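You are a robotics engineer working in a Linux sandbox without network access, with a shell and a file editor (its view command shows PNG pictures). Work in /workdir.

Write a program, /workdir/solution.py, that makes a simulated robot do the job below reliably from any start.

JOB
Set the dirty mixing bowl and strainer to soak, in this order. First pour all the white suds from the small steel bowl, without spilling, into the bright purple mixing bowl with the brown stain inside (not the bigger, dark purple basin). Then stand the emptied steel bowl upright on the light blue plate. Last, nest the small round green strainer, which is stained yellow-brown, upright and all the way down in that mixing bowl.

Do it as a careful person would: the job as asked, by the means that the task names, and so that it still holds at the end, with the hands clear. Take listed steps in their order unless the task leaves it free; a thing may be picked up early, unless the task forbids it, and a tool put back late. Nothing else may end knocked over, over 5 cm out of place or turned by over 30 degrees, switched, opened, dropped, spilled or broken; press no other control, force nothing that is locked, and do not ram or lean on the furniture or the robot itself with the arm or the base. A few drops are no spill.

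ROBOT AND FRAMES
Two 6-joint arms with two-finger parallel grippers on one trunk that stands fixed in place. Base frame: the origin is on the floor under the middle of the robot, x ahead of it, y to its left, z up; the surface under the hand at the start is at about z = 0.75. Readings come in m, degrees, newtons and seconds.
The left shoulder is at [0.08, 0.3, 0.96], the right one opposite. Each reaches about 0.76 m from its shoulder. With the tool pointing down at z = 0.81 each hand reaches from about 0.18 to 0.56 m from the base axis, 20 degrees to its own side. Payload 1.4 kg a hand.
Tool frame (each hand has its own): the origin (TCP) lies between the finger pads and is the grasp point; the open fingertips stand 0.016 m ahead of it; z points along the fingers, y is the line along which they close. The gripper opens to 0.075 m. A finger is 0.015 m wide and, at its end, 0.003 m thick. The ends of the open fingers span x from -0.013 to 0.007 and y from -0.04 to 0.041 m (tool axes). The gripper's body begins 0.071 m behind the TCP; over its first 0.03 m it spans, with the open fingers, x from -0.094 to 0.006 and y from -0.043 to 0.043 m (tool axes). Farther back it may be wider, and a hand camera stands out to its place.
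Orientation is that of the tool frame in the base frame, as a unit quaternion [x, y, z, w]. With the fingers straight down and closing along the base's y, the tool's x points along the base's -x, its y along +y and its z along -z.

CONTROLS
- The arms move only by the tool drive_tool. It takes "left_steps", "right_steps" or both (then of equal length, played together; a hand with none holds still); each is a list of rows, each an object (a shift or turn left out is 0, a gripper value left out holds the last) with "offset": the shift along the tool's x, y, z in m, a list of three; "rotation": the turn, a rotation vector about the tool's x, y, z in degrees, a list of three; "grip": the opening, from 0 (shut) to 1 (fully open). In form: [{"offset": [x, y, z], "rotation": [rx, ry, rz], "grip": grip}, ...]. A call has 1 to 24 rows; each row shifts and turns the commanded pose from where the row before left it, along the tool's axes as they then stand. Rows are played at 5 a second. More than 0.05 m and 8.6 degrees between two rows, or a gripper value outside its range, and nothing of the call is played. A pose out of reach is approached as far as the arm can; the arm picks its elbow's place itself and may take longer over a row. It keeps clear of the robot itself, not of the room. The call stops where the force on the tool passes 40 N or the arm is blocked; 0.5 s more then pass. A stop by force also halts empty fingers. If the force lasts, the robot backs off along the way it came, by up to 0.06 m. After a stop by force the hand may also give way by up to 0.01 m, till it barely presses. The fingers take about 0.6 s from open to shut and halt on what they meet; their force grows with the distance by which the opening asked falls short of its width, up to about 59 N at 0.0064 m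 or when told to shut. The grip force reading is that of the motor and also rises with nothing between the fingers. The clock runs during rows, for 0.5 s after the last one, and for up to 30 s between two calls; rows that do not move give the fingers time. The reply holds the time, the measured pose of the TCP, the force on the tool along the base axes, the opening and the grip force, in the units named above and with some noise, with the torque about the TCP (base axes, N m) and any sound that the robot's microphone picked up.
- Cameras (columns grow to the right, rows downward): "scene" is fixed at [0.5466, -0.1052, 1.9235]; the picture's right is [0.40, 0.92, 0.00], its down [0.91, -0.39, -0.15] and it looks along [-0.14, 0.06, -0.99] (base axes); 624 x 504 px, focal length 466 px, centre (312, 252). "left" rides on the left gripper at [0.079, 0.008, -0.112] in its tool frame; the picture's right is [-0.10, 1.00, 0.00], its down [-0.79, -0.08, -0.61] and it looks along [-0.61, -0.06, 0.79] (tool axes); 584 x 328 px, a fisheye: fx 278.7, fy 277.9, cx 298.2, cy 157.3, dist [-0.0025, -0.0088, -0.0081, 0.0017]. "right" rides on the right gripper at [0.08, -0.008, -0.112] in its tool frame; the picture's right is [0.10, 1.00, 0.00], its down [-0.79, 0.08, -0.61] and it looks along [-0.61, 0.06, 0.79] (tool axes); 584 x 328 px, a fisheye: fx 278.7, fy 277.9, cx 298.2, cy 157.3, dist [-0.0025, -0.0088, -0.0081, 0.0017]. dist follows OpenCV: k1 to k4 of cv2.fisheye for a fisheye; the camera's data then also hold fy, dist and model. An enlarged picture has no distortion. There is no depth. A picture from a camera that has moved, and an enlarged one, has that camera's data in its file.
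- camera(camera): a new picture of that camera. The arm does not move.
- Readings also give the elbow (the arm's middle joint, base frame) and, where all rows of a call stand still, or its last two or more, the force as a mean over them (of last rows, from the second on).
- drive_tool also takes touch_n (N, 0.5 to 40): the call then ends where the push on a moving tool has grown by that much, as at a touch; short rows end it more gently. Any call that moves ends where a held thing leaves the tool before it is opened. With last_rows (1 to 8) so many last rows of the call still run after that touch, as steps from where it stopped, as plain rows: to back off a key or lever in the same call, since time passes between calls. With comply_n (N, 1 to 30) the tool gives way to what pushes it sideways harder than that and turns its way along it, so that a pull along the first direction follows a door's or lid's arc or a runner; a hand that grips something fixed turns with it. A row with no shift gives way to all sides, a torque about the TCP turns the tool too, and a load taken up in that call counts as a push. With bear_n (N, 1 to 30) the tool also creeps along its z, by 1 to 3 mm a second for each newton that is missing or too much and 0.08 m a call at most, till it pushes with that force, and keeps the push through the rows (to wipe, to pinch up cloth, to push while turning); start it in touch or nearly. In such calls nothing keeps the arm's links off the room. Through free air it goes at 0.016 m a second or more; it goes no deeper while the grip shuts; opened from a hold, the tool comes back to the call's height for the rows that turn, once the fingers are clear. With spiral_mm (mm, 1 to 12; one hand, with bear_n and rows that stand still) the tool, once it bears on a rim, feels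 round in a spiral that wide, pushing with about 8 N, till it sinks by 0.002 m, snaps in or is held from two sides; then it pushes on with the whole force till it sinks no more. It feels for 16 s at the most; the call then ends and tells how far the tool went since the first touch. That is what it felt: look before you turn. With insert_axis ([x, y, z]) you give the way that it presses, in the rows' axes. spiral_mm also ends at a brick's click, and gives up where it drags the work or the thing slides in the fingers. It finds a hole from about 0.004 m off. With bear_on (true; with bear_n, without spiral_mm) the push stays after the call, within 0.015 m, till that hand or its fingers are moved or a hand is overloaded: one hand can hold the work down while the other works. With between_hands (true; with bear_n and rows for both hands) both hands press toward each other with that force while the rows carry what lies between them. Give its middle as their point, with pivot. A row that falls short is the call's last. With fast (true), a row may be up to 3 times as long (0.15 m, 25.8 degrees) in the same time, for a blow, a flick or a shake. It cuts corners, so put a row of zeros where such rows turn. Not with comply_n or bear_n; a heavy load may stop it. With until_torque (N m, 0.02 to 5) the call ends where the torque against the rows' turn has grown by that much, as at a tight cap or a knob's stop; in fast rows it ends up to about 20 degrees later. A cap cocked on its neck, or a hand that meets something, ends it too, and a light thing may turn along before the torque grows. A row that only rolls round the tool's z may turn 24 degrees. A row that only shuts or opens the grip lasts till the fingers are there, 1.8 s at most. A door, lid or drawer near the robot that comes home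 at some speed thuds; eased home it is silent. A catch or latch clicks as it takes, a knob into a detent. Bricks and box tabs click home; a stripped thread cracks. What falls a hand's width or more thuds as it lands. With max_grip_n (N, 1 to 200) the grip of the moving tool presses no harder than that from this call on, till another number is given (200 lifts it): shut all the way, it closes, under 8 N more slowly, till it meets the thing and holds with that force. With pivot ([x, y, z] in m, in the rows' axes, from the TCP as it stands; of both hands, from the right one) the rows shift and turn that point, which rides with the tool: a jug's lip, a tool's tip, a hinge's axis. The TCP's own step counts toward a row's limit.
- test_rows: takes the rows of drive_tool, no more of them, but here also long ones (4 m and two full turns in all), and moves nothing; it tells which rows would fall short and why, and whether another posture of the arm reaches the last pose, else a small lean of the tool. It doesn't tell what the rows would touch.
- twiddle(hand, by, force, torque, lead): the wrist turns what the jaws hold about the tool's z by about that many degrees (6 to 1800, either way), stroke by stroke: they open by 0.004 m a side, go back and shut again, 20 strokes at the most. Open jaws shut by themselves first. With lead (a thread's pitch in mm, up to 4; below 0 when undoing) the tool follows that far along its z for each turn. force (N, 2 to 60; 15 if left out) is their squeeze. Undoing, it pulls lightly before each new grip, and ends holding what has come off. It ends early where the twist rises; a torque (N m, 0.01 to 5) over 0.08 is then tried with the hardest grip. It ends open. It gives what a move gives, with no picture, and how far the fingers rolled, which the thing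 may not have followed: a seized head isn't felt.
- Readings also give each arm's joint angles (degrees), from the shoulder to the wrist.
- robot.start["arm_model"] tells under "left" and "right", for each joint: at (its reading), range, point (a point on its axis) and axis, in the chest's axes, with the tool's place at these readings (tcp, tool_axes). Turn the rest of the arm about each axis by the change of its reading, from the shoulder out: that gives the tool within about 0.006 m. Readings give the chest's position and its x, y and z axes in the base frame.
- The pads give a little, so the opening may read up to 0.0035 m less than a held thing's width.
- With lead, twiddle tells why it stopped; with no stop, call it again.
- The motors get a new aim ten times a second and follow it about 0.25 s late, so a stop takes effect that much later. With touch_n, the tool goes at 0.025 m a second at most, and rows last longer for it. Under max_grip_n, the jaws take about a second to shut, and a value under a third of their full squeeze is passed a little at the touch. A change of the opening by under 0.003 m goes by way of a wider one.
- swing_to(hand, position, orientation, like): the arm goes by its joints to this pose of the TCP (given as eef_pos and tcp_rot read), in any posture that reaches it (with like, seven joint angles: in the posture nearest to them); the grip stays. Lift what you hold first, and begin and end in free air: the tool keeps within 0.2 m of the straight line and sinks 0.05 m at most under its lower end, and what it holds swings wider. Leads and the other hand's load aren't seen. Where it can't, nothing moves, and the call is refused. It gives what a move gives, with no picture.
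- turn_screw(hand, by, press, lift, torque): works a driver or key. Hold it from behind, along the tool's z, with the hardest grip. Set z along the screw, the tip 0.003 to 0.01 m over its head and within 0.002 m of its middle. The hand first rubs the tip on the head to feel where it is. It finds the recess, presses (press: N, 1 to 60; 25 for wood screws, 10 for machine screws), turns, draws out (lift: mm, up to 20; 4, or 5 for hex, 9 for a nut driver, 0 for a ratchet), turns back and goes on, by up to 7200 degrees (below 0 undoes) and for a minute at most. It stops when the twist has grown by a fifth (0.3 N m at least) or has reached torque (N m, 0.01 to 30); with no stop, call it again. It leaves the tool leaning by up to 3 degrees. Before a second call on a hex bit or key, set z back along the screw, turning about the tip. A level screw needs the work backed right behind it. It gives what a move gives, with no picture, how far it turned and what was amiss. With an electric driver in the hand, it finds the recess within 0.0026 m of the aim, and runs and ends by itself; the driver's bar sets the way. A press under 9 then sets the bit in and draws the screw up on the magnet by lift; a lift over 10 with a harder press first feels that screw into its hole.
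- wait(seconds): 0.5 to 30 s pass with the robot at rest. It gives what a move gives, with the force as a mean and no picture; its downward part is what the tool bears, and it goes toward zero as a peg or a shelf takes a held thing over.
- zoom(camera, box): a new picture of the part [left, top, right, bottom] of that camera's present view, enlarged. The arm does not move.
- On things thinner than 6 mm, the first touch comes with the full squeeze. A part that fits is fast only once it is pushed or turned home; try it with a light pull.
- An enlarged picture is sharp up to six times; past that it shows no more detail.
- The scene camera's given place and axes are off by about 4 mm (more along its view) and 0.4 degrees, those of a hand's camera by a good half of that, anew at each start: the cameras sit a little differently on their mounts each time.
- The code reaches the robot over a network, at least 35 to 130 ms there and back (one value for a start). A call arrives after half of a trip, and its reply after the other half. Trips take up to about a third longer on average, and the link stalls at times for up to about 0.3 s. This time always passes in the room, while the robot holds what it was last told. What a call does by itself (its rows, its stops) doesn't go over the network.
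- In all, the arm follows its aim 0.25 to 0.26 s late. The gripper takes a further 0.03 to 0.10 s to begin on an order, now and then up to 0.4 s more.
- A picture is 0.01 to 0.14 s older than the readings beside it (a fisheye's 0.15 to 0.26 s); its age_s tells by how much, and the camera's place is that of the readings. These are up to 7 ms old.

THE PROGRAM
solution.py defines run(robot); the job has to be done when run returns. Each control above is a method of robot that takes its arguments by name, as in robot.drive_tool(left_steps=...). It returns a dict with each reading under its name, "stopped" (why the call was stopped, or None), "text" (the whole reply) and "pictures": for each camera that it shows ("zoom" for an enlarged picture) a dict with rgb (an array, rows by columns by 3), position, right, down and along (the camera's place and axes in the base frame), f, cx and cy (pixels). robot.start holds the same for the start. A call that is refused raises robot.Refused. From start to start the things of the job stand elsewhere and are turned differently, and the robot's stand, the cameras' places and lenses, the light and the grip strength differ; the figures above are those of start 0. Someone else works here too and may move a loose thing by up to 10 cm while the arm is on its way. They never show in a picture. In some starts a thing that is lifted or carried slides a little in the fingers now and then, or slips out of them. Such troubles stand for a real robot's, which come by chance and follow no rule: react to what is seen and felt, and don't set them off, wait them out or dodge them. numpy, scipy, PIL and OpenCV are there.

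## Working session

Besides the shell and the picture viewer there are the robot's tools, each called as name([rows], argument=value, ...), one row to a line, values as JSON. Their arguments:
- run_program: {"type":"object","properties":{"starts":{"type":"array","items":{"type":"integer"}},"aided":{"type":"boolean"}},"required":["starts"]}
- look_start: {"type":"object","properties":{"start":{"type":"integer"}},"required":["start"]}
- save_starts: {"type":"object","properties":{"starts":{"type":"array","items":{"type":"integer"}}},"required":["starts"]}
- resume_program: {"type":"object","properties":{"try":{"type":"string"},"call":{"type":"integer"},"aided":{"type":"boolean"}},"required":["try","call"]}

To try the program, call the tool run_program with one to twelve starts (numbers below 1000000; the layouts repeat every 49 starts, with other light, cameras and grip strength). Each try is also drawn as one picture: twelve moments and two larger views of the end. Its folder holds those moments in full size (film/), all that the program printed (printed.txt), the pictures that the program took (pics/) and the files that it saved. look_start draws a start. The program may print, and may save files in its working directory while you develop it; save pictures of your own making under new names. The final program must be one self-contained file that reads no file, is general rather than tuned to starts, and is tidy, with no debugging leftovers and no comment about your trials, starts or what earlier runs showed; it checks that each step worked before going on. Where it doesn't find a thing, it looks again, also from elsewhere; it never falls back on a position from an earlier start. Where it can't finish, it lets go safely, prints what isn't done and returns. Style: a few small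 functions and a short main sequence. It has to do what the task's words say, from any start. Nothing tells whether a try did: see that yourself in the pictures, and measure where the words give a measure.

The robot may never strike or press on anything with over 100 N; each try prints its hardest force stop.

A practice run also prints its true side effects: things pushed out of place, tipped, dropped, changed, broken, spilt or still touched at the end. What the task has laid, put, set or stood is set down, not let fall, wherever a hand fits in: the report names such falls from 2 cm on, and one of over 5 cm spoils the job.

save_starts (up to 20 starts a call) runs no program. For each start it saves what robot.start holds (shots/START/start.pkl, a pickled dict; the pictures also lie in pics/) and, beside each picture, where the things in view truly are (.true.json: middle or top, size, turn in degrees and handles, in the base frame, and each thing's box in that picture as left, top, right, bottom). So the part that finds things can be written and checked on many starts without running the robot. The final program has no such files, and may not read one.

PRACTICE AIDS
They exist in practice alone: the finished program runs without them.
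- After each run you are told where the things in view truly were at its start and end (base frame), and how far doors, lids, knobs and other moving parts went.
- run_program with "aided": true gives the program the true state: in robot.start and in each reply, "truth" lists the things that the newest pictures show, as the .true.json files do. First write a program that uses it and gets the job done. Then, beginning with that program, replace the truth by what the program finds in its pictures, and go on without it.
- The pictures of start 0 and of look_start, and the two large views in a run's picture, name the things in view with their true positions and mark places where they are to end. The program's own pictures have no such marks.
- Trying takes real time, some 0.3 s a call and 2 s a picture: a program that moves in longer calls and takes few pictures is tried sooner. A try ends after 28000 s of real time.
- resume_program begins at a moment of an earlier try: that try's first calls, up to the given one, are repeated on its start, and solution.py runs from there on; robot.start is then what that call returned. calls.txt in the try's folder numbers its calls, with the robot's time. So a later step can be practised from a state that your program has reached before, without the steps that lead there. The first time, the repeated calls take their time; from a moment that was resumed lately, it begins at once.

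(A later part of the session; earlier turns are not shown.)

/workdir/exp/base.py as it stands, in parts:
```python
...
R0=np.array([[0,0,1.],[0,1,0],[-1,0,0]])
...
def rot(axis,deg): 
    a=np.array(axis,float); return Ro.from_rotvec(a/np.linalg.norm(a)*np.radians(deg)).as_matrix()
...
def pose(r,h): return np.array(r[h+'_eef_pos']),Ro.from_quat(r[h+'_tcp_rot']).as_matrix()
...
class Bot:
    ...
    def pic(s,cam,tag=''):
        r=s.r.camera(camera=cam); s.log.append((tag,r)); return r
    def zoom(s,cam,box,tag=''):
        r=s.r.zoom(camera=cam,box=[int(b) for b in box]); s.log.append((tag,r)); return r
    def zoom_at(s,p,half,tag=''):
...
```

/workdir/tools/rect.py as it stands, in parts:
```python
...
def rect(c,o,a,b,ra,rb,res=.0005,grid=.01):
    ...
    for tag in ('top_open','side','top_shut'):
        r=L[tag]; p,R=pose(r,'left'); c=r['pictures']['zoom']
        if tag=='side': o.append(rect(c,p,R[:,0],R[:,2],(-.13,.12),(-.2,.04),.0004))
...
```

View /workdir/view/a.png

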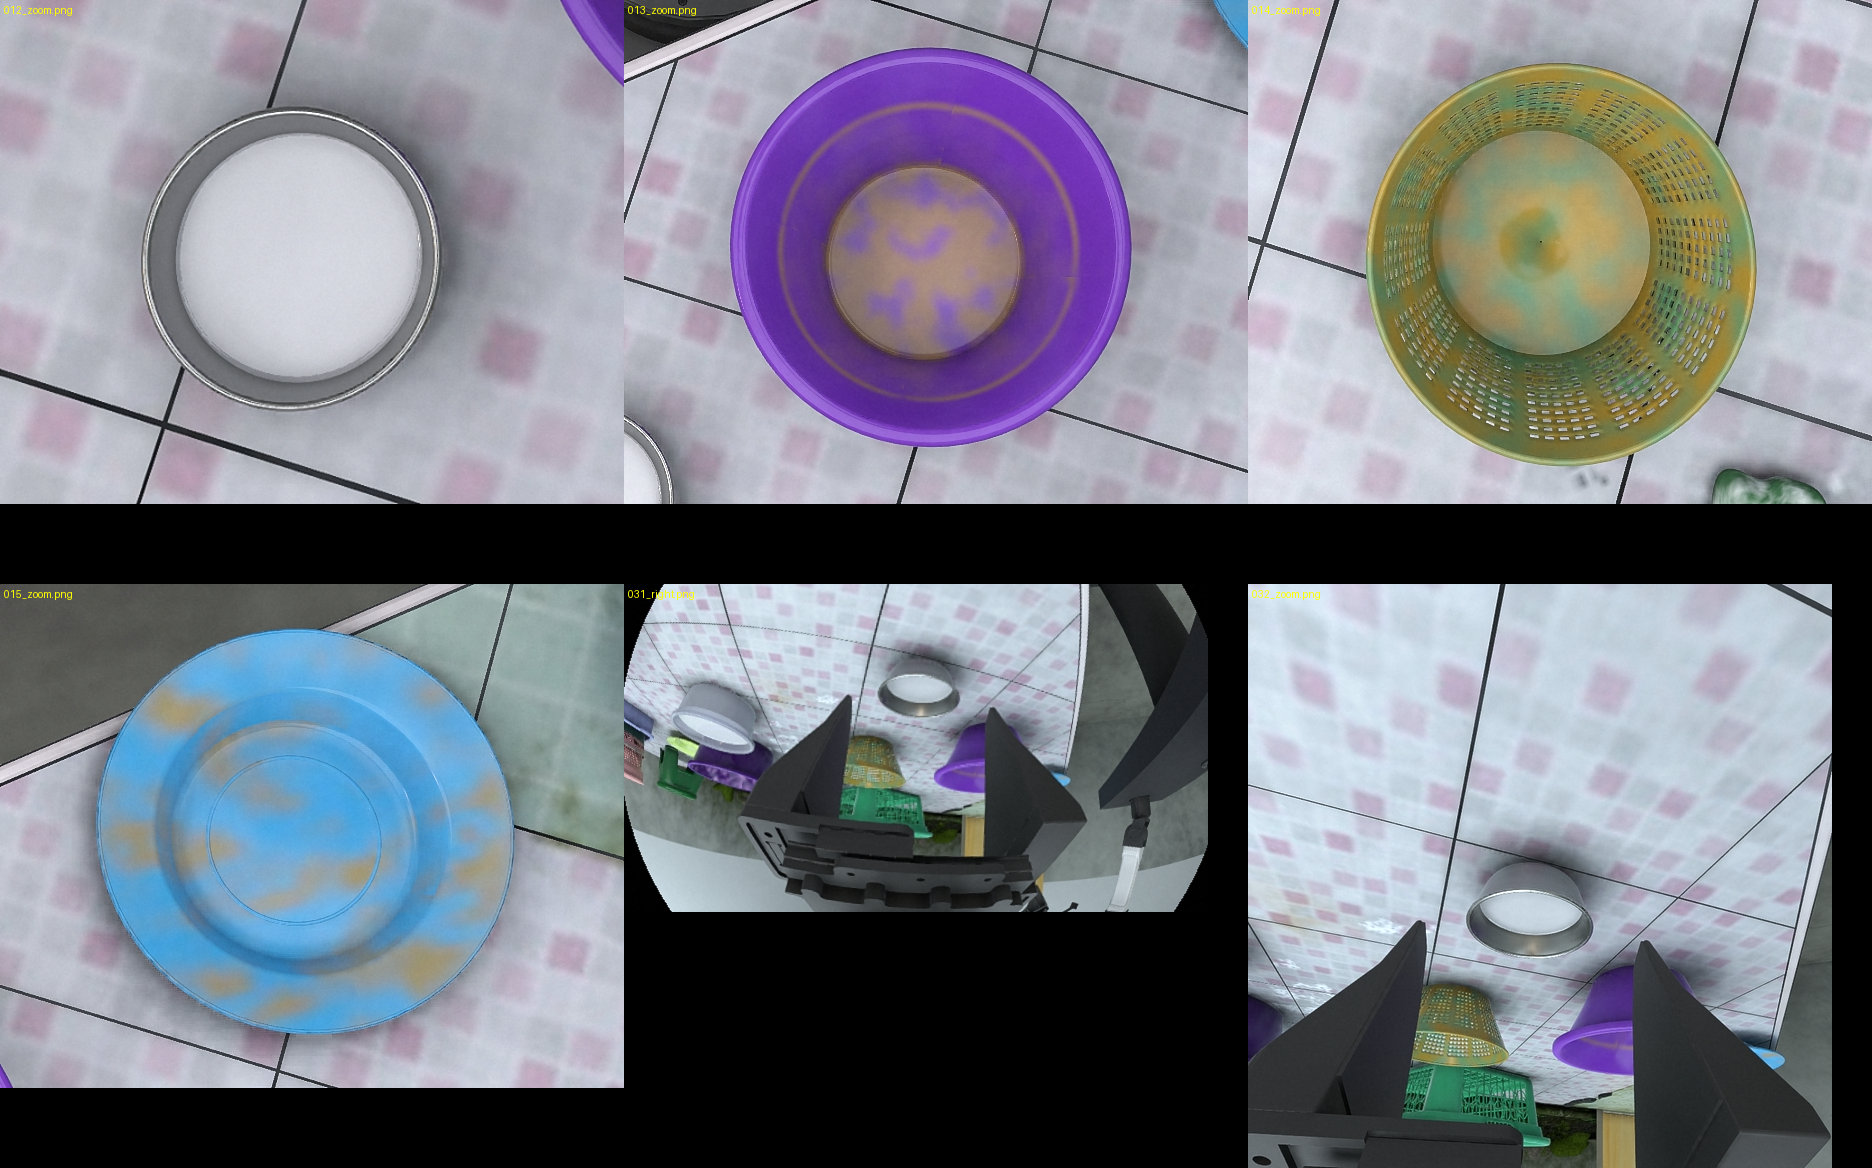

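```bash
cd /workdir; python3 - <<'E'
import re
s=open('exp/base.py').read()
s=s.replace("s.log.append((tag,r)); return r\n    def zoom(","r={**s.last,**r}; s.log.append((tag,r)); return r\n    def zoom(").replace("box]); s.log.append","box]); r={**s.last,**r}; s.log.append")
open('exp/base.py','w').write(s)
s=open('tools/rect.py').read()
s=s.replace("r=L[tag]; p,R=pose(r,'left');","""r=L[tag]; p,R={'top_open':([0.641,0.2618,1.0957],rot(Y,10.7)@R0),'side':([0.6443,0.2636,1.0966],rot(Y,10.3)@rot(X,90)@R0),'top_shut':([0.6461,0.2602,1.0805],rot(Y,11.6)@R0)}[tag]; p=np.array(p);""")
open('tools/rect.py','w').write(s)
E
python3 tools/rect.py && cat exp/base.py exp/e2.py > solution.py && echo ok
```

```text
ok
```

run_program(starts=[0], aided=true)

```text
start 0: the program ran to its end; ended at 12 s after 15 calls; force stops 0; side effects: none; picture: runs/005_start0/film.png
truly, at the start (base frame, m): sauce bowl middle [0.506, -0.24, 0.773], turned -48.0 degrees; mixing bowl middle [0.459, -0.01, 0.799], turned 101.0 degrees; deep plate middle [0.387, 0.318, 0.765], turned 80.0 degrees; deep strainer middle [0.726, -0.035, 0.792], turned 109.0 degrees; purple bowl top [0.459, -0.01, 0.754], turned 101.0 degrees; rinsing basin middle [0.425, 0.655, 0.803], turned -90.0 degrees
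truly, at the end (base frame, m): sauce bowl middle [0.506, -0.24, 0.773], turned -48.0 degrees; mixing bowl middle [0.459, -0.01, 0.799], turned 101.0 degrees; deep plate middle [0.387, 0.318, 0.765], turned 80.0 degrees; deep strainer middle [0.726, -0.035, 0.792], turned 109.0 degrees; purple bowl top [0.459, -0.01, 0.754], turned 101.0 degrees; scouring pad middle [0.905, 0.005, 0.761]; soap tub middle [0.94, -0.318, 0.787], turned -90.0 degrees; rinsing basin middle [0.425, 0.655, 0.803], turned -90.0 degrees
up t=1.1 right p=[ 0.3968 -0.2989  0.9751] err=[-0.2  1.1 -4.9] rerr=[0.2292 0.9167 0.2292] F=[-0.3, -0.9, -2.5] T=[0.02, -0.02, 0.01] gap=0.075 gf=0.1 q=[0.1, 25.3, 0.0, 74.9, 80.7, 89.8, -0.1] st=None
up t=2.3 left p=[0.398  0.3016 0.975 ] err=[ 1.   1.6 -5. ] rerr=[-0.3438  0.6875  0.    ] F=[2.5, -0.2, -0.5] T=[0.04, 0.0, 0.05] gap=0.075 gf=0.2 q=[-0.4, 25.4, 0.0, 74.6, 80.7, 89.7, -0.4] st=None
a t=3.9 right p=[ 0.4955 -0.4465  0.9518] err=[-4.5  3.5  1.8] rerr=[-0.093   0.1898 -0.1328] F=[1.0, 0.0, -0.2] T=[-0.04, 0.09, -0.09] gap=0.075 gf=0.0 q=[-19.2, 34.5, 0.0, 65.7, 60.9, 83.7, -18.1] st=None
(array([-23.025 ,  53.8924,   0.    ,  64.4091,  56.3749,  52.8247, -81.2335]), np.float64(0.46665752332551))
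(array([-24.2707,  55.5781,   0.    ,  67.09  ,  52.1054,  47.7617, -82.2507]), np.float64(0.46136749262804577))
v0 t=6.0 right p=[ 0.538  -0.4305  0.8826] err=[-0.8966  1.4881  2.7547] rerr=[-0.4448 -0.0024 -0.2419] F=[-2.2, 1.2, -1.2] T=[0.02, 0.05, -0.05] gap=0.075 gf=0.0 q=[-22.8, 50.2, 0.0, 56.7, 67.3, 53.3, -80.6] st=None
v1 t=7.0 right p=[ 0.5402 -0.4327  0.8072] err=[ 1.3034 -0.7119  7.3547] rerr=[-0.5921 -0.2552 -0.176 ] F=[2.3, -0.9, 1.2] T=[0.02, 0.11, -0.07] gap=0.075 gf=0.1 q=[-22.9, 54.5, 0.0, 66.3, 53.1, 53.3, -80.8] st=None
steel 402.3138026656451 169.0301183397841
mix 436.64171356562724 208.8716944978471
str 301.57842266919243 203.4240035085576
v0 t=8.3 right p=[ 0.5387 -0.4308  0.8921] err=[-0.1966  1.1881 -7.7453] rerr=[ 0.0586  1.0833 -0.2126] F=[-5.5, 3.3, -2.0] T=[-0.05, 0.03, -0.07] gap=0.075 gf=0.0 q=[-22.8, 51.9, 0.0, 51.4, 71.9, 53.3, -80.6] st=None
(array([  0.5184,  50.0259,   0.    ,  63.0399,  42.4725,  64.1491, -43.7855]), np.float64(0.46926117863424155))
l0 t=10.4 left p=[0.5985 0.2504 0.9477] err=[-1.5  0.4  7.7] rerr=[ 0.514  -0.0306  0.0415] F=[-10.4, -1.6, -4.3] T=[0.06, -0.02, 0.1] gap=0.075 gf=0.0 q=[0.6, 49.8, 0.0, 43.4, 62.4, 64.6, -43.9] st=None
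l1 t=11.4 left p=[0.6027 0.2498 0.8689] err=[ 2.7 -0.2  8.9] rerr=[ 0.3211 -0.7019  0.1138] F=[3.0, -0.3, 2.4] T=[0.02, 0.09, 0.01] gap=0.075 gf=0.1 q=[0.6, 49.8, 0.0, 61.6, 43.5, 64.5, -43.8] st=None
mix2 81.2779709367284 145.0478748524761
str2 255.4914753704238 166.11476283212346
```

View /workdir/view/a.png

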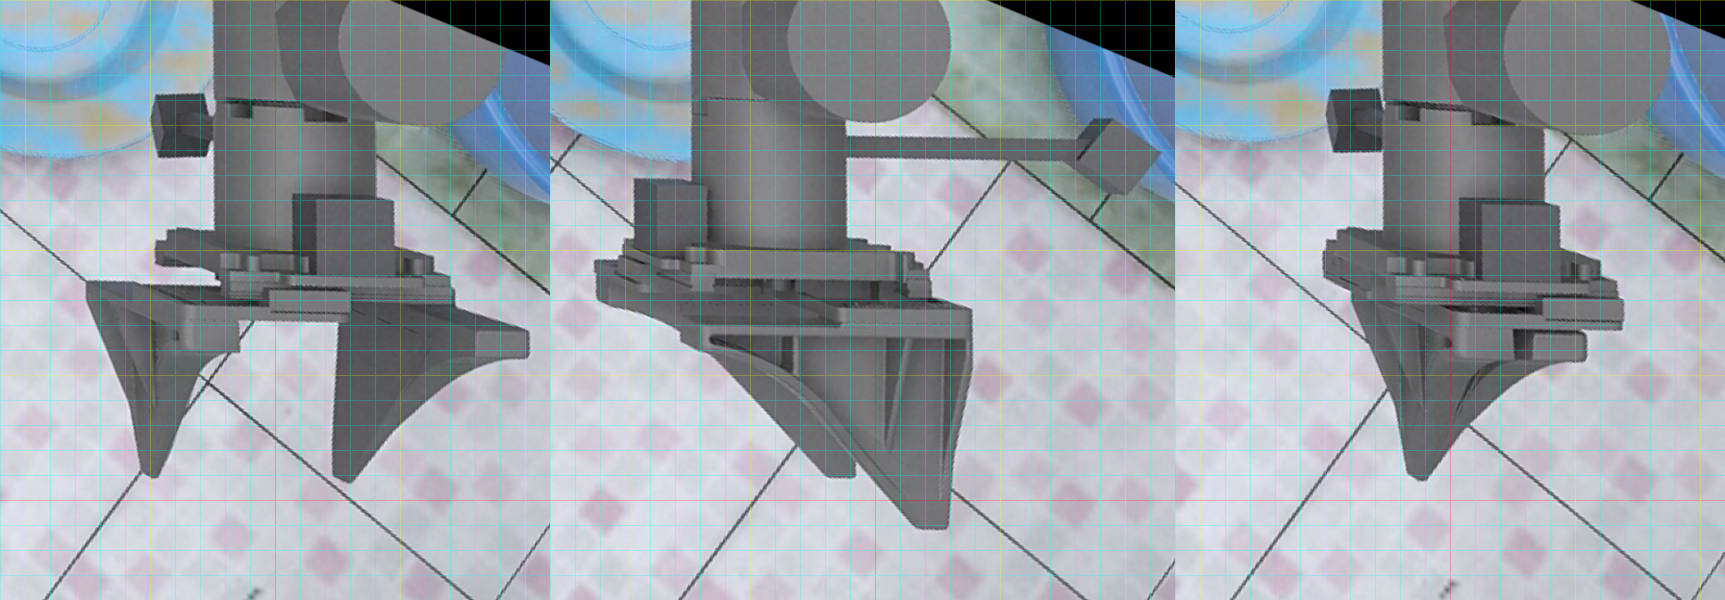

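```bash
cd /workdir; cat > tools/r2.py <<'E'
import sys;sys.path.insert(0,'tools')
from rect import *
L=dict(pickle.load(open('runs/005_start0/log.pkl','rb')))
o=[]
for tag,P,w,res in (('steel',[.506,-.24,.75],.075,.00025),('mix2',[.459,-.01,.75],.135,.00045),('str2',[.726,-.035,.75],.12,.0004)):
    c=L[tag]['pictures']['zoom']; P=np.array(P); d=P-c['position']; d[2]=0; d/=np.linalg.norm(d)
    print(c['position'],np.linalg.norm(P-c['position']))
    o.append(rect(c,P,np.cross(d,Z),-Z,(-w,w-1e-9),(-w*1.3,w*.5-1e-9),res)[:540,:600])
cv2.imwrite('view/b.png',np.hstack(o)[...,::-1])
E
python3 tools/r2.py
```

```text
[ 0.4804 -0.5496  0.8483] 0.3258380119016196
[0.5245 0.3533 0.9145] 0.40415020722498707
[0.5245 0.3533 0.9145] 0.467374999331372
```

View /workdir/view/b.png

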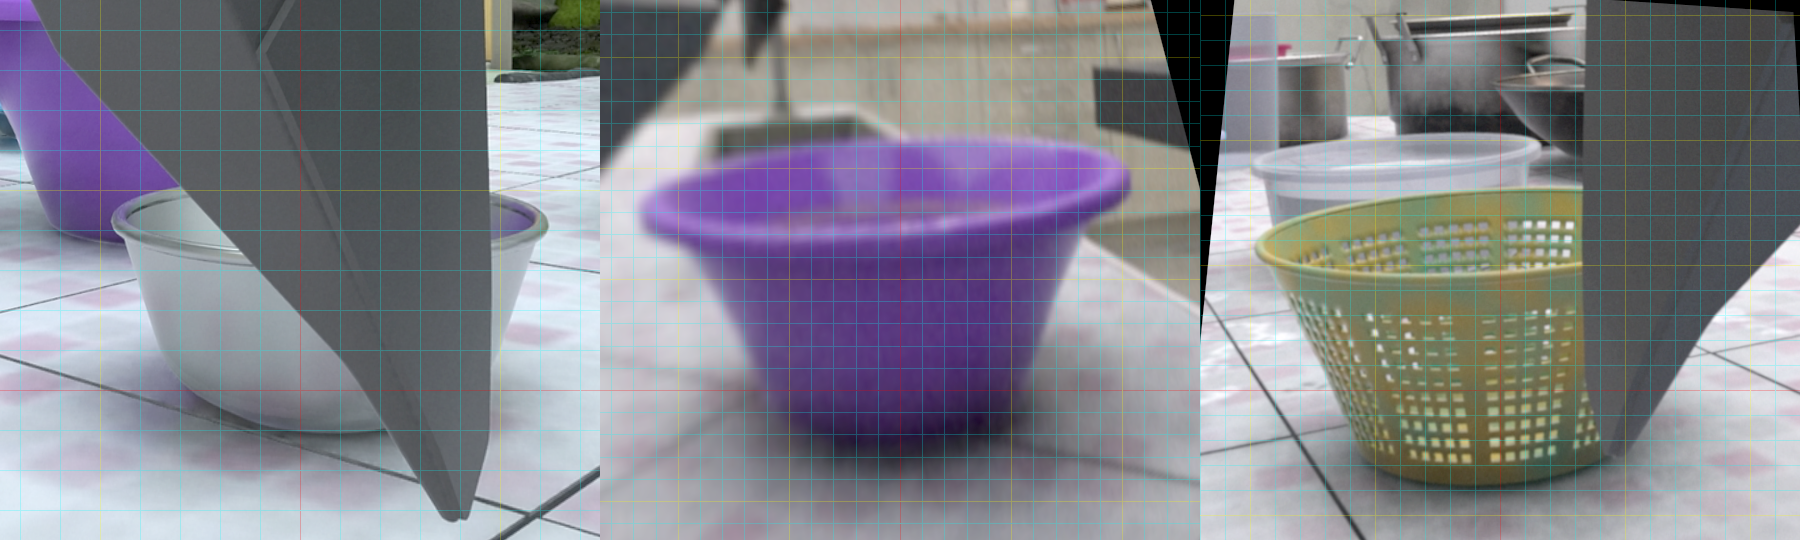

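```bash
cd /workdir; cat > tools/r3.py <<'E'
import sys;sys.path.insert(0,'tools')
from rect import *
def ray(s,u,v):
    c=pickle.load(open(f'shots/{s}/start.pkl','rb'))['pictures']['scene']
    d=c['along']+c['right']*(u-c['cx'])/c['f']+c['down']*(v-c['cy'])/c['f']
    return c['position'],d/np.linalg.norm(d)
o=[]
for s in (0,6,5,16):
    c=pickle.load(open(f'shots/{s}/start.pkl','rb'))['pictures']['scene']
    o.append(rect(c,np.array([0,0,.89]),Y,X,(-.55,.55),(-.25,.25),.00125,.05)[:400,:880])
cv2.imwrite('view/a.png',np.vstack([np.hstack(o[:2]),np.hstack(o[2:])])[...,::-1])
E
python3 tools/r3.py
```

```text
(no output)
```

View /workdir/view/a.png

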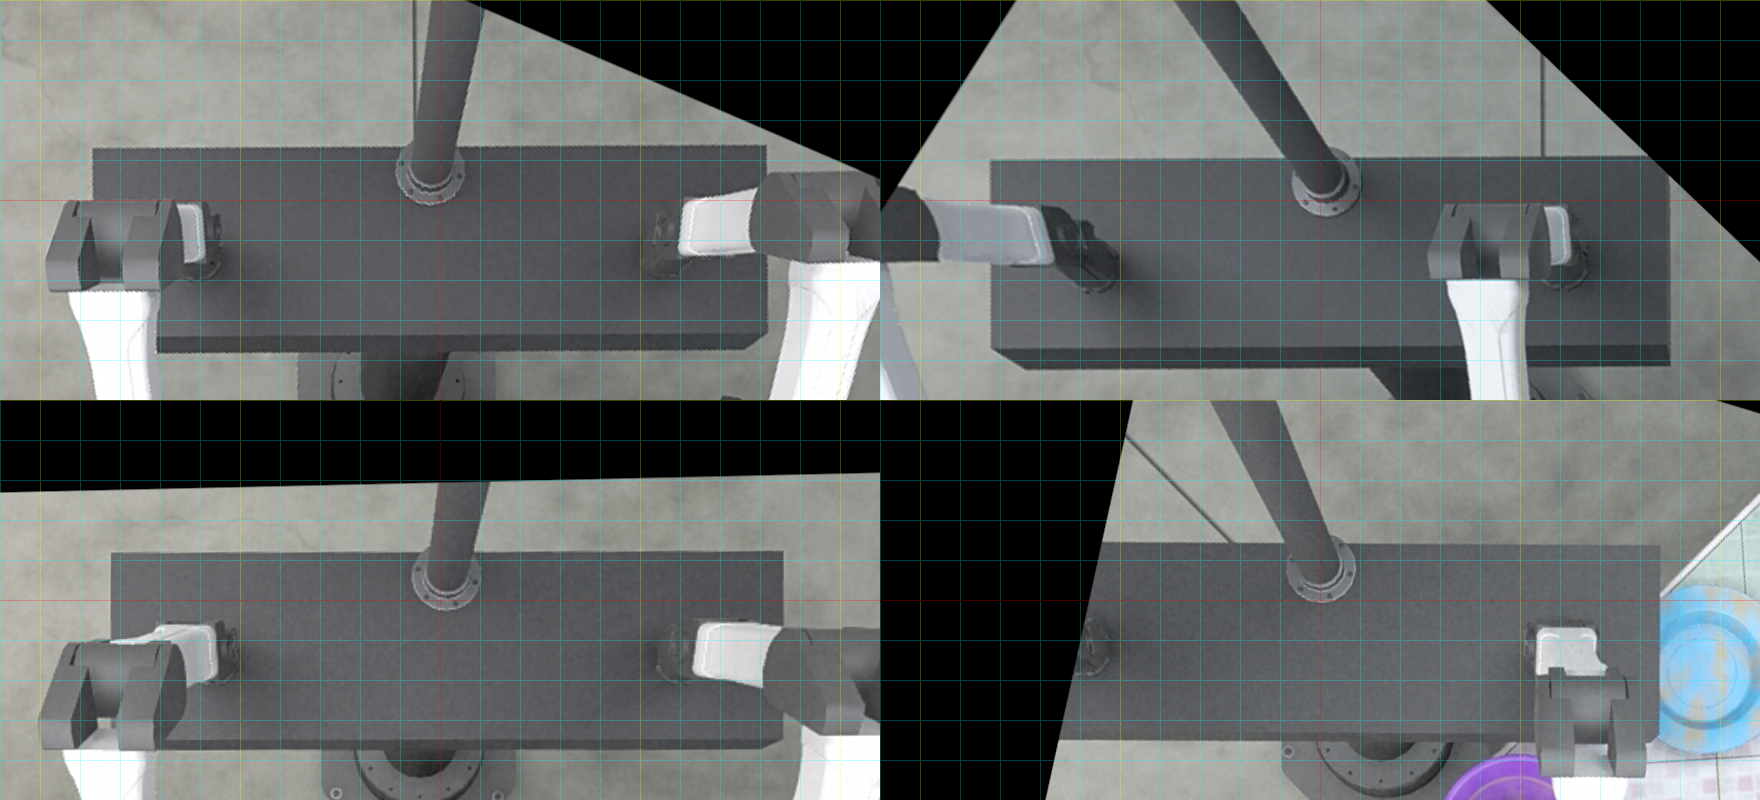

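```bash
cd /workdir; mkdir -p src; cat > src/a_geometry.py <<'E'
"""Pour the suds into the mixing bowl, stand the steel bowl on the plate, nest the strainer.

Poses are 4 x 4 matrices in the base frame, often stacked in arrays. A dish's frame lies in the
middle of its rim with z up; a "hold" is the pose of the tool in the frame of the dish it pinches.
"""
from collections import namedtuple

import cv2
import numpy as np
from scipy.spatial.transform import Rotation

Dish = namedtuple("Dish", "name radius foot height lean")
STEEL = Dish("steel bowl", 0.052, 0.038, 0.047, 17)
MIXING = Dish("mixing bowl", 0.107, 0.058, 0.097, 24)
PLATE = Dish("plate", 0.115, 0.068, 0.031, 55)
STRAINER = Dish("strainer", 0.088, 0.053, 0.084, 22)

COUNTER = 0.75
SIDE = {"left": 1, "right": -1}
X, Y, Z = range(3)
inv = np.linalg.inv


# ---------------------------------------------------------------- the arm's geometry

UPPER_ARM, FOREARM, FOREARM_CRANK = 0.264, 0.2522, 13.76
JOINT_LOW = np.array([-140, -88, 14, -88, -88, -118])
JOINT_HIGH = np.array([140, 118, 175, 88, 88, 118])
BEAM_MIDDLE, BEAM_HALF = np.array([0.06, 0, 0.86]), np.array([0.12, 0.42, 0.035])


def shift(x=0.0, y=0.0, z=0.0):
    offset = np.stack(np.broadcast_arrays(x, y, z), -1)
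    pose = np.tile(np.eye(4), offset.shape[:-1] + (1, 1))
    pose[..., :3, 3] = offset
    return pose


def turn(axis, degrees):
    angle, i, j = np.radians(degrees), (axis + 1) % 3, (axis + 2) % 3
    pose = np.tile(np.eye(4), np.shape(angle) + (1, 1))
    pose[..., i, i] = pose[..., j, j] = np.cos(angle)
    pose[..., j, i], pose[..., i, j] = np.sin(angle), -np.sin(angle)
    return pose


def carried(pose, points):
    """The points (n x 3), given in the frames `pose`, in the outer frame."""
    return points @ np.swapaxes(pose[..., :3, :3], -1, -2) + pose[..., None, :3, 3]


def shoulder(hand):
    return shift(0.06, 0.3 * SIDE[hand], 0.96)


WRIST_TO_TOOL = shift(0.1663, 0, -0.044) @ turn(Y, 90)


def tool_pose(hand, joints):
    swivel, lift, elbow, pitch, yaw, roll = np.moveaxis(np.asarray(joints, float), -1, 0)
    return (shoulder(hand) @ turn(Z, swivel) @ shift(0.02) @ turn(Y, lift) @ shift(z=UPPER_ARM)
            @ turn(Y, elbow - 90) @ shift(0.245, 0, 0.06) @ turn(Y, pitch) @ shift(0.074)
            @ turn(Z, yaw) @ turn(X, roll) @ WRIST_TO_TOOL)


def joints_for(hand, pose):
    """Joint angles for tool poses, and how many metres of reach are to spare."""
    wrist = inv(shoulder(hand)) @ pose @ inv(WRIST_TO_TOOL)
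    swivel = np.degrees(np.arctan2(wrist[..., 1, 3], wrist[..., 0, 3]))
    wrist = turn(Z, -swivel) @ wrist
    slope = np.arctan2(-wrist[..., 2, 0], wrist[..., 0, 0])
    yaw = np.arcsin(np.clip(wrist[..., 1, 0], -1, 1))
    roll = np.arctan2(-wrist[..., 1, 2], wrist[..., 1, 1])
    out = wrist[..., 0, 3] - 0.02 - 0.074 * np.cos(slope)
    up = wrist[..., 2, 3] + 0.074 * np.sin(slope)
    span = np.hypot(out, up)
    bend = np.arccos(np.clip((span**2 - UPPER_ARM**2 - FOREARM**2) / (2 * UPPER_ARM * FOREARM), -1, 1))
    lift = np.arctan2(out, up) - np.arctan2(FOREARM * np.sin(bend), UPPER_ARM + FOREARM * np.cos(bend))
    lift, elbow = np.degrees(lift), np.degrees(bend) + FOREARM_CRANK
    pitch = np.degrees(slope) - lift - elbow + 90
    joints = np.stack([swivel, lift, elbow, pitch, np.degrees(yaw), np.degrees(roll)], -1)
    return joints, UPPER_ARM + FOREARM - span


def hand_balls(gap):
    """Balls (x, y, z, radius in the tool frame) that cover the fingers, gripper and camera."""
    finger = [(0, .002, .011, .006), (-.006, .005, -.004, .009), (-.008, .008, -.024, .013),
              (-.035, .008, -.038, .012), (-.002, .016, -.045, .014), (0, .026, -.061, .014),
              (-.035, .026, -.062, .014), (-.07, .026, -.063, .014)]
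    body = [(x, y, -.085, .024) for x in (-.015, -.075) for y in (-.03, .03)]
    body += [(-.044, 0, -.12, .036), (-.044, 0, -.17, .048), (.04, 0, -.122, .012), (.087, 0, -.122, .025)]
    return np.array([(x, s * (y + gap / 2), z, r) for s in (1, -1) for x, y, z, r in finger] + body)


def dish_balls(dish):
    """Points on the rim, the wall and the foot of a dish, as balls in its frame."""
    around = np.radians(np.arange(0, 360, 30))
    return np.array([(r * np.cos(a), r * np.sin(a), z, 0) for a in around
                     for r, z in ((dish.radius, 0), ((dish.radius + dish.foot) / 2, -dish.height / 2),
                                  (dish.foot, -dish.height))])


def clearance(pose, balls, dishes, counter=True):
    """Least distance of the balls, riding on the poses, from the beam, dishes and counter."""
    points = carried(pose, balls[:, :3])
    outside = np.abs(points - BEAM_MIDDLE) - BEAM_HALF
    distance = np.linalg.norm(np.maximum(outside, 0), axis=-1) + np.minimum(outside.max(-1), 0)
    height = points[..., 2] - COUNTER
    if counter:
        distance = np.minimum(distance, height)
    for dish, place in dishes.items():
        out = np.hypot(points[..., 0] - place[0], points[..., 1] - place[1]) - dish.foot
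        flare = dish.radius - dish.foot
        along = np.clip((out * flare + height * dish.height) / (flare**2 + dish.height**2), 0, 1)
        distance = np.minimum(distance, np.hypot(out - along * flare, height - along * dish.height))
    return (distance - balls[:, 3]).min(-1)


def arm_room(hand, pose):
    """How far poses are from the arm's limits: 0 at a limit, 1 with ample room."""
    joints, spare = joints_for(hand, pose)
    to_limit = np.minimum(joints - JOINT_LOW, JOINT_HIGH - joints).min(-1)
    return np.minimum(np.where(spare > 0, to_limit / 12, 0), spare / 0.02)


def room(hand, pose, dishes, gap=0.0):
    """Like arm_room, but the hand must also keep clear of things."""
    return np.minimum(arm_room(hand, pose), clearance(pose, hand_balls(gap), dishes) / 0.02)
E
cat > tools/lay.py <<'E'
import json,numpy as np
def layout(s):
    T={}
    for c in ('left','right','scene'):
        for th in json.load(open(f'/workdir/shots/{s}/pics/000_{c}.true.json'))['things']:
            if 'size' in th and 'centre' in th: T[th['name']]=np.array(th['centre'][:2])
    return [T[n] for n in ('sauce bowl','mixing bowl','deep plate','deep strainer')]
E
cat > tools/feas.py <<'E'
import sys,time;sys.path+=['src','tools']
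from a_geometry import *
from lay import layout
np.set_printoptions(precision=2,suppress=True,linewidth=200)
q=np.array([10,20,100,30,-20,50.]);print(joints_for('left',tool_pose('left',q)))
BET=np.array([-15,0,15,30,45,60])
def holds(d,depth=.009):
    return np.array([shift(d.radius-.002)@turn(Y,180+d.lean)@shift(z=depth)@turn(Z,f)@turn(Y,-b) for f in (90,-90) for b in BET])
YAW=np.arange(0,360,10)
def stand(d,c,dz=0): return shift(c[0],c[1],COUNTER+d.height+dz)@turn(Z,YAW)
def without(W,*ds): return {k:v for k,v in W.items() if k not in ds}
def pick(h,d,W,tips=(0,),lift=.08):
    G=holds(d)[:,None,None]; tip=shift(d.radius)@turn(Y,np.array(tips,float))@shift(-d.radius)
    T=stand(d,W[d])[None,:,None]@tip@G
    o=without(W,d)
    return np.minimum.reduce([room(h,T,o,.05),room(h,T@shift(z=-.06),o,.05),room(h,shift(z=.03)@T,o)])
def place(h,d,c,W,dz=0):
    T=stand(d,c,dz)[None]@holds(d)[:,None]
    return np.minimum.reduce([room(h,T,W,.02),room(h,T@shift(z=-.06),W,.02),room(h,shift(z=.06)@T,W)])
DEL=np.arange(75,286,15);TH=np.array([0,25,45,65,85,105.])
def pour(h,W):
    c=W[MIXING]; z=np.interp(TH,[0,50],[.915,.875])
    D=shift(c[0],c[1],0)@turn(Z,YAW)[:,None,None]@shift(-.015,0,z)@turn(Y,TH)@shift(-.052)@turn(Z,-DEL)[:,None]
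    T=D[None]@holds(STEEL)[:,None,None,None]
    return room(h,T,without(W,STEEL)).min(-1)
if __name__=='__main__':
  for s in range(49):
    W=dict(zip((STEEL,MIXING,PLATE,STRAINER),layout(s)))
    h='left' if s in (16,37,45) else 'right'
    a=pick(h,STEEL,W).max((1,2)); p=pour(h,W); b=p.max((1,2)); c=place(h,STEEL,W[PLATE],without(W,STEEL,PLATE),.007).max(1)
    g=np.minimum(a,b).argmax(); y,dl=np.unravel_index(p[g].argmax(),p[g].shape)
    st=[]
    for hh in SIDE:
        k=pick(hh,STRAINER,without(W,STEEL),(0,15,30,45)); n=place(hh,STRAINER,W[MIXING],without(W,STEEL,MIXING,STRAINER),.004).max(1)
        k=np.minimum(k,n[:,None,None]); st.append(k.max((0,1)))
    print(s,np.minimum(np.minimum(a,b),1.5),'yaw',YAW[y],'del',DEL[dl],'direct %.2f'%np.minimum(np.minimum(a,b),c).max(),'str',np.maximum(*st))
E
time python3 tools/feas.py
```

```text
(array([ 10.  ,  20.01,  99.99,  30.  , -20.  ,  50.  ]), np.float64(0.1392960581893144))
0 [ 0.33 -0.3   0.12  0.77  0.85 -0.02  0.33 -0.12 -0.16  0.77  0.85 -0.02] yaw 300 del 180 direct 0.30 str [0.98 1.58 2.08 1.32]
1 [ 0.42 -0.36 -0.13  0.77  0.85 -0.02  0.41 -0.33 -0.14  0.77  0.85 -0.02] yaw 300 del 180 direct -0.17 str [2.62 2.44 2.37 2.24]
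2 [ 0.33 -0.76 -0.52  0.77  0.85 -0.02  0.33 -0.   -0.19  0.77  0.85 -0.02] yaw 290 del 180 direct -0.02 str [0.76 1.26 1.98 1.28]
3 [ 0.33 -0.09  0.23  0.77  0.85 -0.02  0.5   0.01  0.38  0.77  0.85 -0.02] yaw 290 del 195 direct 0.85 str [0.97 1.34 2.26 1.86]
4 [ 0.43 -0.49  0.1   0.77  0.85 -0.02  0.33 -0.2  -0.19  0.77  0.85 -0.02] yaw 290 del 195 direct 0.12 str [1.83 2.04 2.2  2.  ]
5 [ 0.33 -0.11 -0.27  0.77  0.85 -0.02  0.33 -0.86 -0.53  0.77  0.85 -0.02] yaw 300 del 180 direct 0.57 str [0.65 0.86 1.82 1.14]
6 [ 0.36 -0.34 -0.23  0.77  0.85 -0.02  0.33 -0.54 -0.21  0.77  0.85 -0.02] yaw 290 del 180 direct -0.61 str [1.87 1.98 2.28 2.1 ]
7 [ 0.33 -0.9   0.31  0.77  0.85 -0.02  0.33 -0.3  -0.4   0.77  0.85 -0.02] yaw 300 del 195 direct -0.02 str [0.77 1.19 1.58 1.34]
8 [ 0.33 -0.23 -0.27  0.77  0.85 -0.02  0.33 -0.96 -0.56  0.77  0.85 -0.02] yaw 290 del 180 direct -3.67 str [-0.47  0.53  1.12  1.13]
9 [ 0.46 -0.53  0.22  0.77  0.85 -0.02  0.52 -0.36  0.07  0.77  0.85 -0.02] yaw 290 del 195 direct -0.29 str [1.08 0.99 2.2  1.51]
10 [ 0.07 -0.26 -0.23  0.77  0.85 -0.02  0.24 -0.4  -0.52  0.77  0.85 -0.02] yaw 300 del 180 direct -1.33 str [0.56 1.02 1.97 1.18]
11 [ 0.33 -0.33 -0.24  0.77  0.85 -0.02  0.33 -0.31 -0.23  0.77  0.85 -0.02] yaw 300 del 180 direct 0.23 str [1.34 2.03 2.12 1.49]
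12 [ 0.07 -0.85 -0.23  0.77  0.85 -0.02  0.02 -1.13 -0.46  0.77  0.85 -0.02] yaw 310 del 180 direct -3.98 str [-0.49  0.34  0.62  1.1 ]
13 [ 0.38 -0.49  0.65  0.77  0.85 -0.02  0.57 -0.13  0.3   0.77  0.85 -0.02] yaw 290 del 195 direct 0.85 str [1.87 2.31 2.28 2.24]
14 [ 0.33 -0.5  -0.16  0.77  0.85 -0.02  0.33 -0.26 -0.13  0.77  0.85 -0.02] yaw 300 del 180 direct 0.05 str [0.48 1.18 1.91 1.16]
15 [ 0.33 -0.52 -0.37  0.77  0.85 -0.02  0.33 -0.81 -0.53  0.75  0.85 -0.02] yaw 290 del 180 direct -3.11 str [1.87 2.44 2.37 2.24]
16 [ 0.2   0.35  0.7   0.77  0.85 -0.02  0.17  0.27  0.6   0.77  0.85 -0.02] yaw 260 del 225 direct 0.85 str [2.62 2.44 2.37 2.19]
17 [ 0.33 -0.78  0.36  0.77  0.85 -0.02  0.33 -0.41  0.05  0.77  0.85 -0.02] yaw 290 del 195 direct 0.85 str [1.13 1.41 2.25 1.88]
18 [ 0.51 -0.    0.4   0.77  0.85 -0.02  0.33 -0.08  0.23  0.77  0.85 -0.02] yaw 290 del 195 direct 0.85 str [0.72 1.59 1.98 1.52]
19 [ 0.33 -0.95 -0.33  0.77  0.85 -0.02  0.33 -0.32 -0.27  0.77  0.85 -0.02] yaw 290 del 180 direct -0.02 str [1.33 1.83 2.28 1.91]
20 [ 0.33 -0.49  0.14  0.77  0.85 -0.02  0.33 -0.69  0.3   0.77  0.85 -0.02] yaw 300 del 195 direct -1.70 str [1.58 2.26 2.28 1.9 ]
21 [ 0.44 -0.47  0.04  0.77  0.85 -0.02  0.33 -0.26 -0.2   0.77  0.85 -0.02] yaw 300 del 180 direct 0.05 str [2.23 2.07 1.63 1.28]
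22 [ 0.65 -0.17  0.64  0.77  0.85 -0.02  0.35  0.08  0.3   0.77  0.85 -0.02] yaw 280 del 195 direct 0.85 str [1.17 1.61 2.18 1.16]
23 [ 0.45 -0.21  0.6   0.77  0.85 -0.02  0.48 -0.18  0.56  0.77  0.85 -0.02] yaw 290 del 195 direct 0.85 str [1.13 1.82 2.25 1.63]
24 [ 0.33 -0.37 -0.47  0.77  0.85 -0.02  0.33 -0.95 -0.41  0.77  0.85 -0.02] yaw 300 del 180 direct -5.36 str [0.9  1.71 2.21 1.59]
25 [ 0.44 -0.45 -0.01  0.77  0.85 -0.02  0.33 -0.32 -0.25  0.77  0.85 -0.02] yaw 300 del 180 direct 0.85 str [2.62 2.44 2.37 2.24]
26 [ 0.44 -0.12  0.71  0.77  0.85 -0.02  0.47 -0.05  0.65  0.77  0.85 -0.02] yaw 280 del 195 direct -0.02 str [0.27 0.83 1.65 1.63]
27 [ 0.46 -0.12  0.51  0.77  0.85 -0.02  0.39  0.15  0.59  0.77  0.85 -0.02] yaw 290 del 195 direct -0.02 str [1.73 1.94 2.24 1.85]
28 [ 0.33 -0.53  0.01  0.77  0.85 -0.02  0.4  -0.43 -0.1   0.77  0.85 -0.02] yaw 300 del 195 direct 0.28 str [1.23 1.09 1.99 1.43]
29 [ 0.61 -0.46  0.72  0.77  0.85 -0.02  0.33 -0.04  0.36  0.77  0.85 -0.02] yaw 270 del 195 direct 0.85 str [0.3  0.97 1.56 2.12]
30 [ 0.33 -0.34 -0.24  0.77  0.85 -0.02  0.33 -0.35 -0.23  0.77  0.85 -0.02] yaw 300 del 180 direct -1.53 str [0.47 0.8  1.2  1.36]
31 [ 0.33 -0.75  0.05  0.77  0.85 -0.02  0.33 -0.61 -0.58  0.77  0.85 -0.02] yaw 300 del 180 direct -0.01 str [1.36 1.77 2.2  1.57]
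32 [ 0.47  0.01  0.46  0.77  0.85 -0.02  0.72 -0.04  0.4   0.77  0.85 -0.02] yaw 280 del 195 direct 0.81 str [1.46 2.04 2.32 2.24]
33 [ 0.33 -0.5  -0.16  0.77  0.85 -0.02  0.33 -0.26 -0.13  0.77  0.85 -0.02] yaw 300 del 180 direct -0.02 str [1.87 2.27 2.19 2.08]
34 [ 0.33 -0.53  0.39  0.77  0.85 -0.02  0.33 -0.14  0.3   0.77  0.85 -0.02] yaw 290 del 195 direct 0.56 str [0.23 1.26 1.79 1.88]
35 [ 0.58 -0.48  0.72  0.77  0.85 -0.02  0.33 -0.25  0.44  0.77  0.85 -0.02] yaw 290 del 195 direct 0.85 str [1.87 2.31 2.32 2.24]
36 [ 0.33 -0.21  0.61  0.77  0.85 -0.02  0.55 -0.45  0.72  0.77  0.85 -0.02] yaw 290 del 195 direct -1.40 str [1.38 1.63 1.92 1.54]
37 [ 0.55  0.33  0.6   0.77  0.85 -0.02  0.21  0.31  0.71  0.77  0.85 -0.02] yaw 260 del 225 direct 0.85 str [2.62 2.44 2.37 2.2 ]
38 [ 0.54  0.    0.54  0.77  0.85 -0.02  0.63  0.09  0.63  0.77  0.85 -0.02] yaw 280 del 195 direct -0.02 str [1.87 2.44 2.37 2.24]
39 [ 0.33 -0.33 -0.26  0.77  0.85 -0.02  0.33 -0.41 -0.41  0.77  0.85 -0.02] yaw 300 del 180 direct 0.85 str [0.66 1.22 2.24 1.55]
40 [ 0.33 -0.67  0.23  0.77  0.85 -0.02  0.33 -0.57  0.15  0.77  0.85 -0.02] yaw 290 del 195 direct 0.85 str [1.87 2.44 2.37 2.24]
41 [ 0.28  0.23  0.62  0.77  0.35 -0.54  0.15  0.29  0.49  0.77  0.85 -0.02] yaw 90 del 135 direct 0.85 str [2.19 2.19 2.19 2.07]
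42 [ 0.58 -0.01  0.72  0.77  0.85 -0.02  0.66 -0.22  0.66  0.77  0.85 -0.02] yaw 280 del 195 direct 0.85 str [1.83 1.97 2.28 2.24]
43 [ 0.34 -0.13 -0.12  0.77  0.85 -0.02  0.4  -0.57  0.28  0.77  0.85 -0.02] yaw 300 del 195 direct 0.76 str [1.08 1.6  1.97 1.26]
44 [ 0.34 -0.35 -0.38  0.77  0.85 -0.02  0.33 -0.7   0.08  0.77  0.85 -0.02] yaw 300 del 180 direct -0.02 str [1.53 1.47 2.28 1.67]
45 [ 0.14  0.28  0.6   0.77  0.85 -0.02  0.18  0.33  0.67  0.77  0.85 -0.02] yaw 260 del 225 direct 0.85 str [2.54 2.44 2.37 2.19]
46 [ 0.4  -0.59  0.34  0.77  0.85 -0.02  0.42 -0.16 -0.01  0.77  0.85 -0.02] yaw 290 del 195 direct 0.53 str [1.85 1.99 2.23 2.24]
47 [ 0.56 -0.18  0.32  0.77  0.85 -0.02  0.4  -0.47  0.6   0.77  0.85 -0.02] yaw 290 del 195 direct 0.85 str [1.23 1.36 2.06 1.6 ]
48 [ 0.33 -0.73 -0.47  0.77  0.85 -0.02  0.33 -0.54 -0.24  0.77  0.85 -0.02] yaw 300 del 180 direct -2.31 str [2.51 2.44 2.37 1.88]
real	0m11.720s
user	0m10.944s
sys	0m0.809s
```

```bash
cd /workdir; cat > tools/feas2.py <<'E'
import sys;sys.path+=['src','tools']
import feas,json
from feas import *
from scipy.spatial import ConvexHull
feas.BET=np.array([20,37])
for s in range(49):
    if s in (16,37,45,41): continue
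    W=dict(zip((STEEL,MIXING,PLATE,STRAINER),layout(s)))
    a=np.radians(np.arange(0,360,30))
    hull=ConvexHull(np.vstack([W[d]+d.foot*np.c_[np.cos(a),np.sin(a)] for d in W])).equations
    O=without(W,STEEL); res=[]
    fin=place('left',STEEL,W[PLATE],without(W,STEEL,PLATE),.007).max(1)
    for x in np.arange(.33,.7,.03):
        for y in np.arange(-.3,.31,.03):
            c=np.array([x,y]); inside=-(hull[:,:2]@c+hull[:,2]).max()
            if inside<.035: continue
            free=min(np.linalg.norm(c-O[d])-d.radius-.052 for d in O)
            if free<.015: continue
            r=place('right',STEEL,c,O).max(1)[[1,3]].max()
            if r<0: continue
            l=np.minimum(pick('left',STEEL,{**O,STEEL:c},(0,20)).max((1,2)),fin).max()
            res.append((min(r,l,free/.03),x,y,r,l,free,inside))
    print(s,np.array(max(res)) if res else None,len([r for r in res if r[0]>.5]))
E
time python3 tools/feas2.py | paste - - 
```

```text
(array([ 10.  ,  20.01,  99.99,  30.  , -20.  ,  50.  ]), np.float64(0.1392960581893144))	0 [ 0.61  0.51 -0.18  1.02  0.61  0.02  0.06] 3
1 [0.72 0.48 0.15 0.86 0.8  0.02 0.1 ] 5	2 [ 0.57  0.48 -0.21  1.02  0.66  0.02  0.06] 1
3 [0.65 0.54 0.09 0.65 0.8  0.03 0.08] 3	4 [0.74 0.57 0.12 0.74 0.8  0.04 0.07] 7
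5 None 0	6 [ 0.8   0.51 -0.12  1.02  0.8   0.03  0.09] 9
7 [ 0.54  0.57 -0.15  1.02  0.54  0.03  0.1 ] 1	8 [0.5  0.54 0.15 0.66 0.8  0.02 0.06] 1
9 [ 0.64  0.48 -0.21  1.02  0.67  0.02  0.05] 6	10 None 0
11 [ 0.8   0.42 -0.21  1.02  0.8   0.03  0.04] 7	12 [ 0.66  0.45 -0.12  1.02  0.8   0.02  0.05] 1
13 [ 0.58  0.39 -0.27  1.02  0.58  0.07  0.04] 2	14 None 0
15 [0.8  0.51 0.15 0.95 0.8  0.05 0.1 ] 13	17 [0.71 0.54 0.12 0.71 0.8  0.03 0.09] 3
18 [0.71 0.6  0.03 0.71 0.8  0.02 0.08] 3	19 [ 0.41  0.57 -0.18  1.02  0.41  0.02  0.09] 0
20 [ 0.56  0.57 -0.09  1.02  0.56  0.02  0.08] 3	21 [ 0.8   0.39 -0.21  1.02  0.8   0.03  0.04] 6
22 [0.67 0.54 0.09 0.67 0.8  0.04 0.09] 4	23 [ 0.56  0.48 -0.21  1.02  0.56  0.02  0.07] 4
24 [ 0.8   0.48 -0.15  1.02  0.8   0.04  0.05] 12	25 [ 0.8   0.39 -0.21  1.02  0.8   0.03  0.04] 10
26 [0.72 0.6  0.03 0.72 0.8  0.02 0.12] 3	27 [ 0.8   0.39 -0.24  1.02  0.8   0.04  0.04] 7
28 [ 0.8   0.42 -0.21  1.02  0.8   0.04  0.05] 4	29 [0.8  0.6  0.09 0.9  0.8  0.08 0.06] 27
30 [ 0.8   0.48 -0.15  1.02  0.8   0.03  0.05] 6	31 [ 0.8   0.45 -0.21  1.02  0.8   0.05  0.05] 7
32 [0.8  0.6  0.09 0.9  0.8  0.03 0.07] 17	33 None 0
34 [0.69 0.57 0.09 0.69 0.8  0.02 0.13] 3	35 [0.74 0.57 0.06 0.8  0.8  0.02 0.09] 6
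36 [0.63 0.48 0.12 1.02 0.8  0.02 0.05] 3	38 [0.8  0.57 0.12 1.02 0.8  0.03 0.12] 22
39 [0.59 0.54 0.15 0.59 0.8  0.04 0.06] 3	40 [ 0.8   0.42 -0.24  1.02  0.8   0.03  0.04] 4
42 [0.61 0.57 0.06 0.75 0.8  0.02 0.11] 1	43 [ 0.8   0.42 -0.21  1.02  0.8   0.03  0.07] 13
44 [ 0.8   0.6  -0.06  1.02  0.8   0.03  0.05] 6	46 [0.55 0.57 0.12 0.56 0.8  0.02 0.09] 1
47 [ 0.8   0.48 -0.21  1.02  0.8   0.03  0.06] 3	48 [ 0.8   0.54 -0.12  1.02  0.8   0.03  0.07] 5
real	0m3.907s
user	0m4.045s
sys	0m0.036s
```

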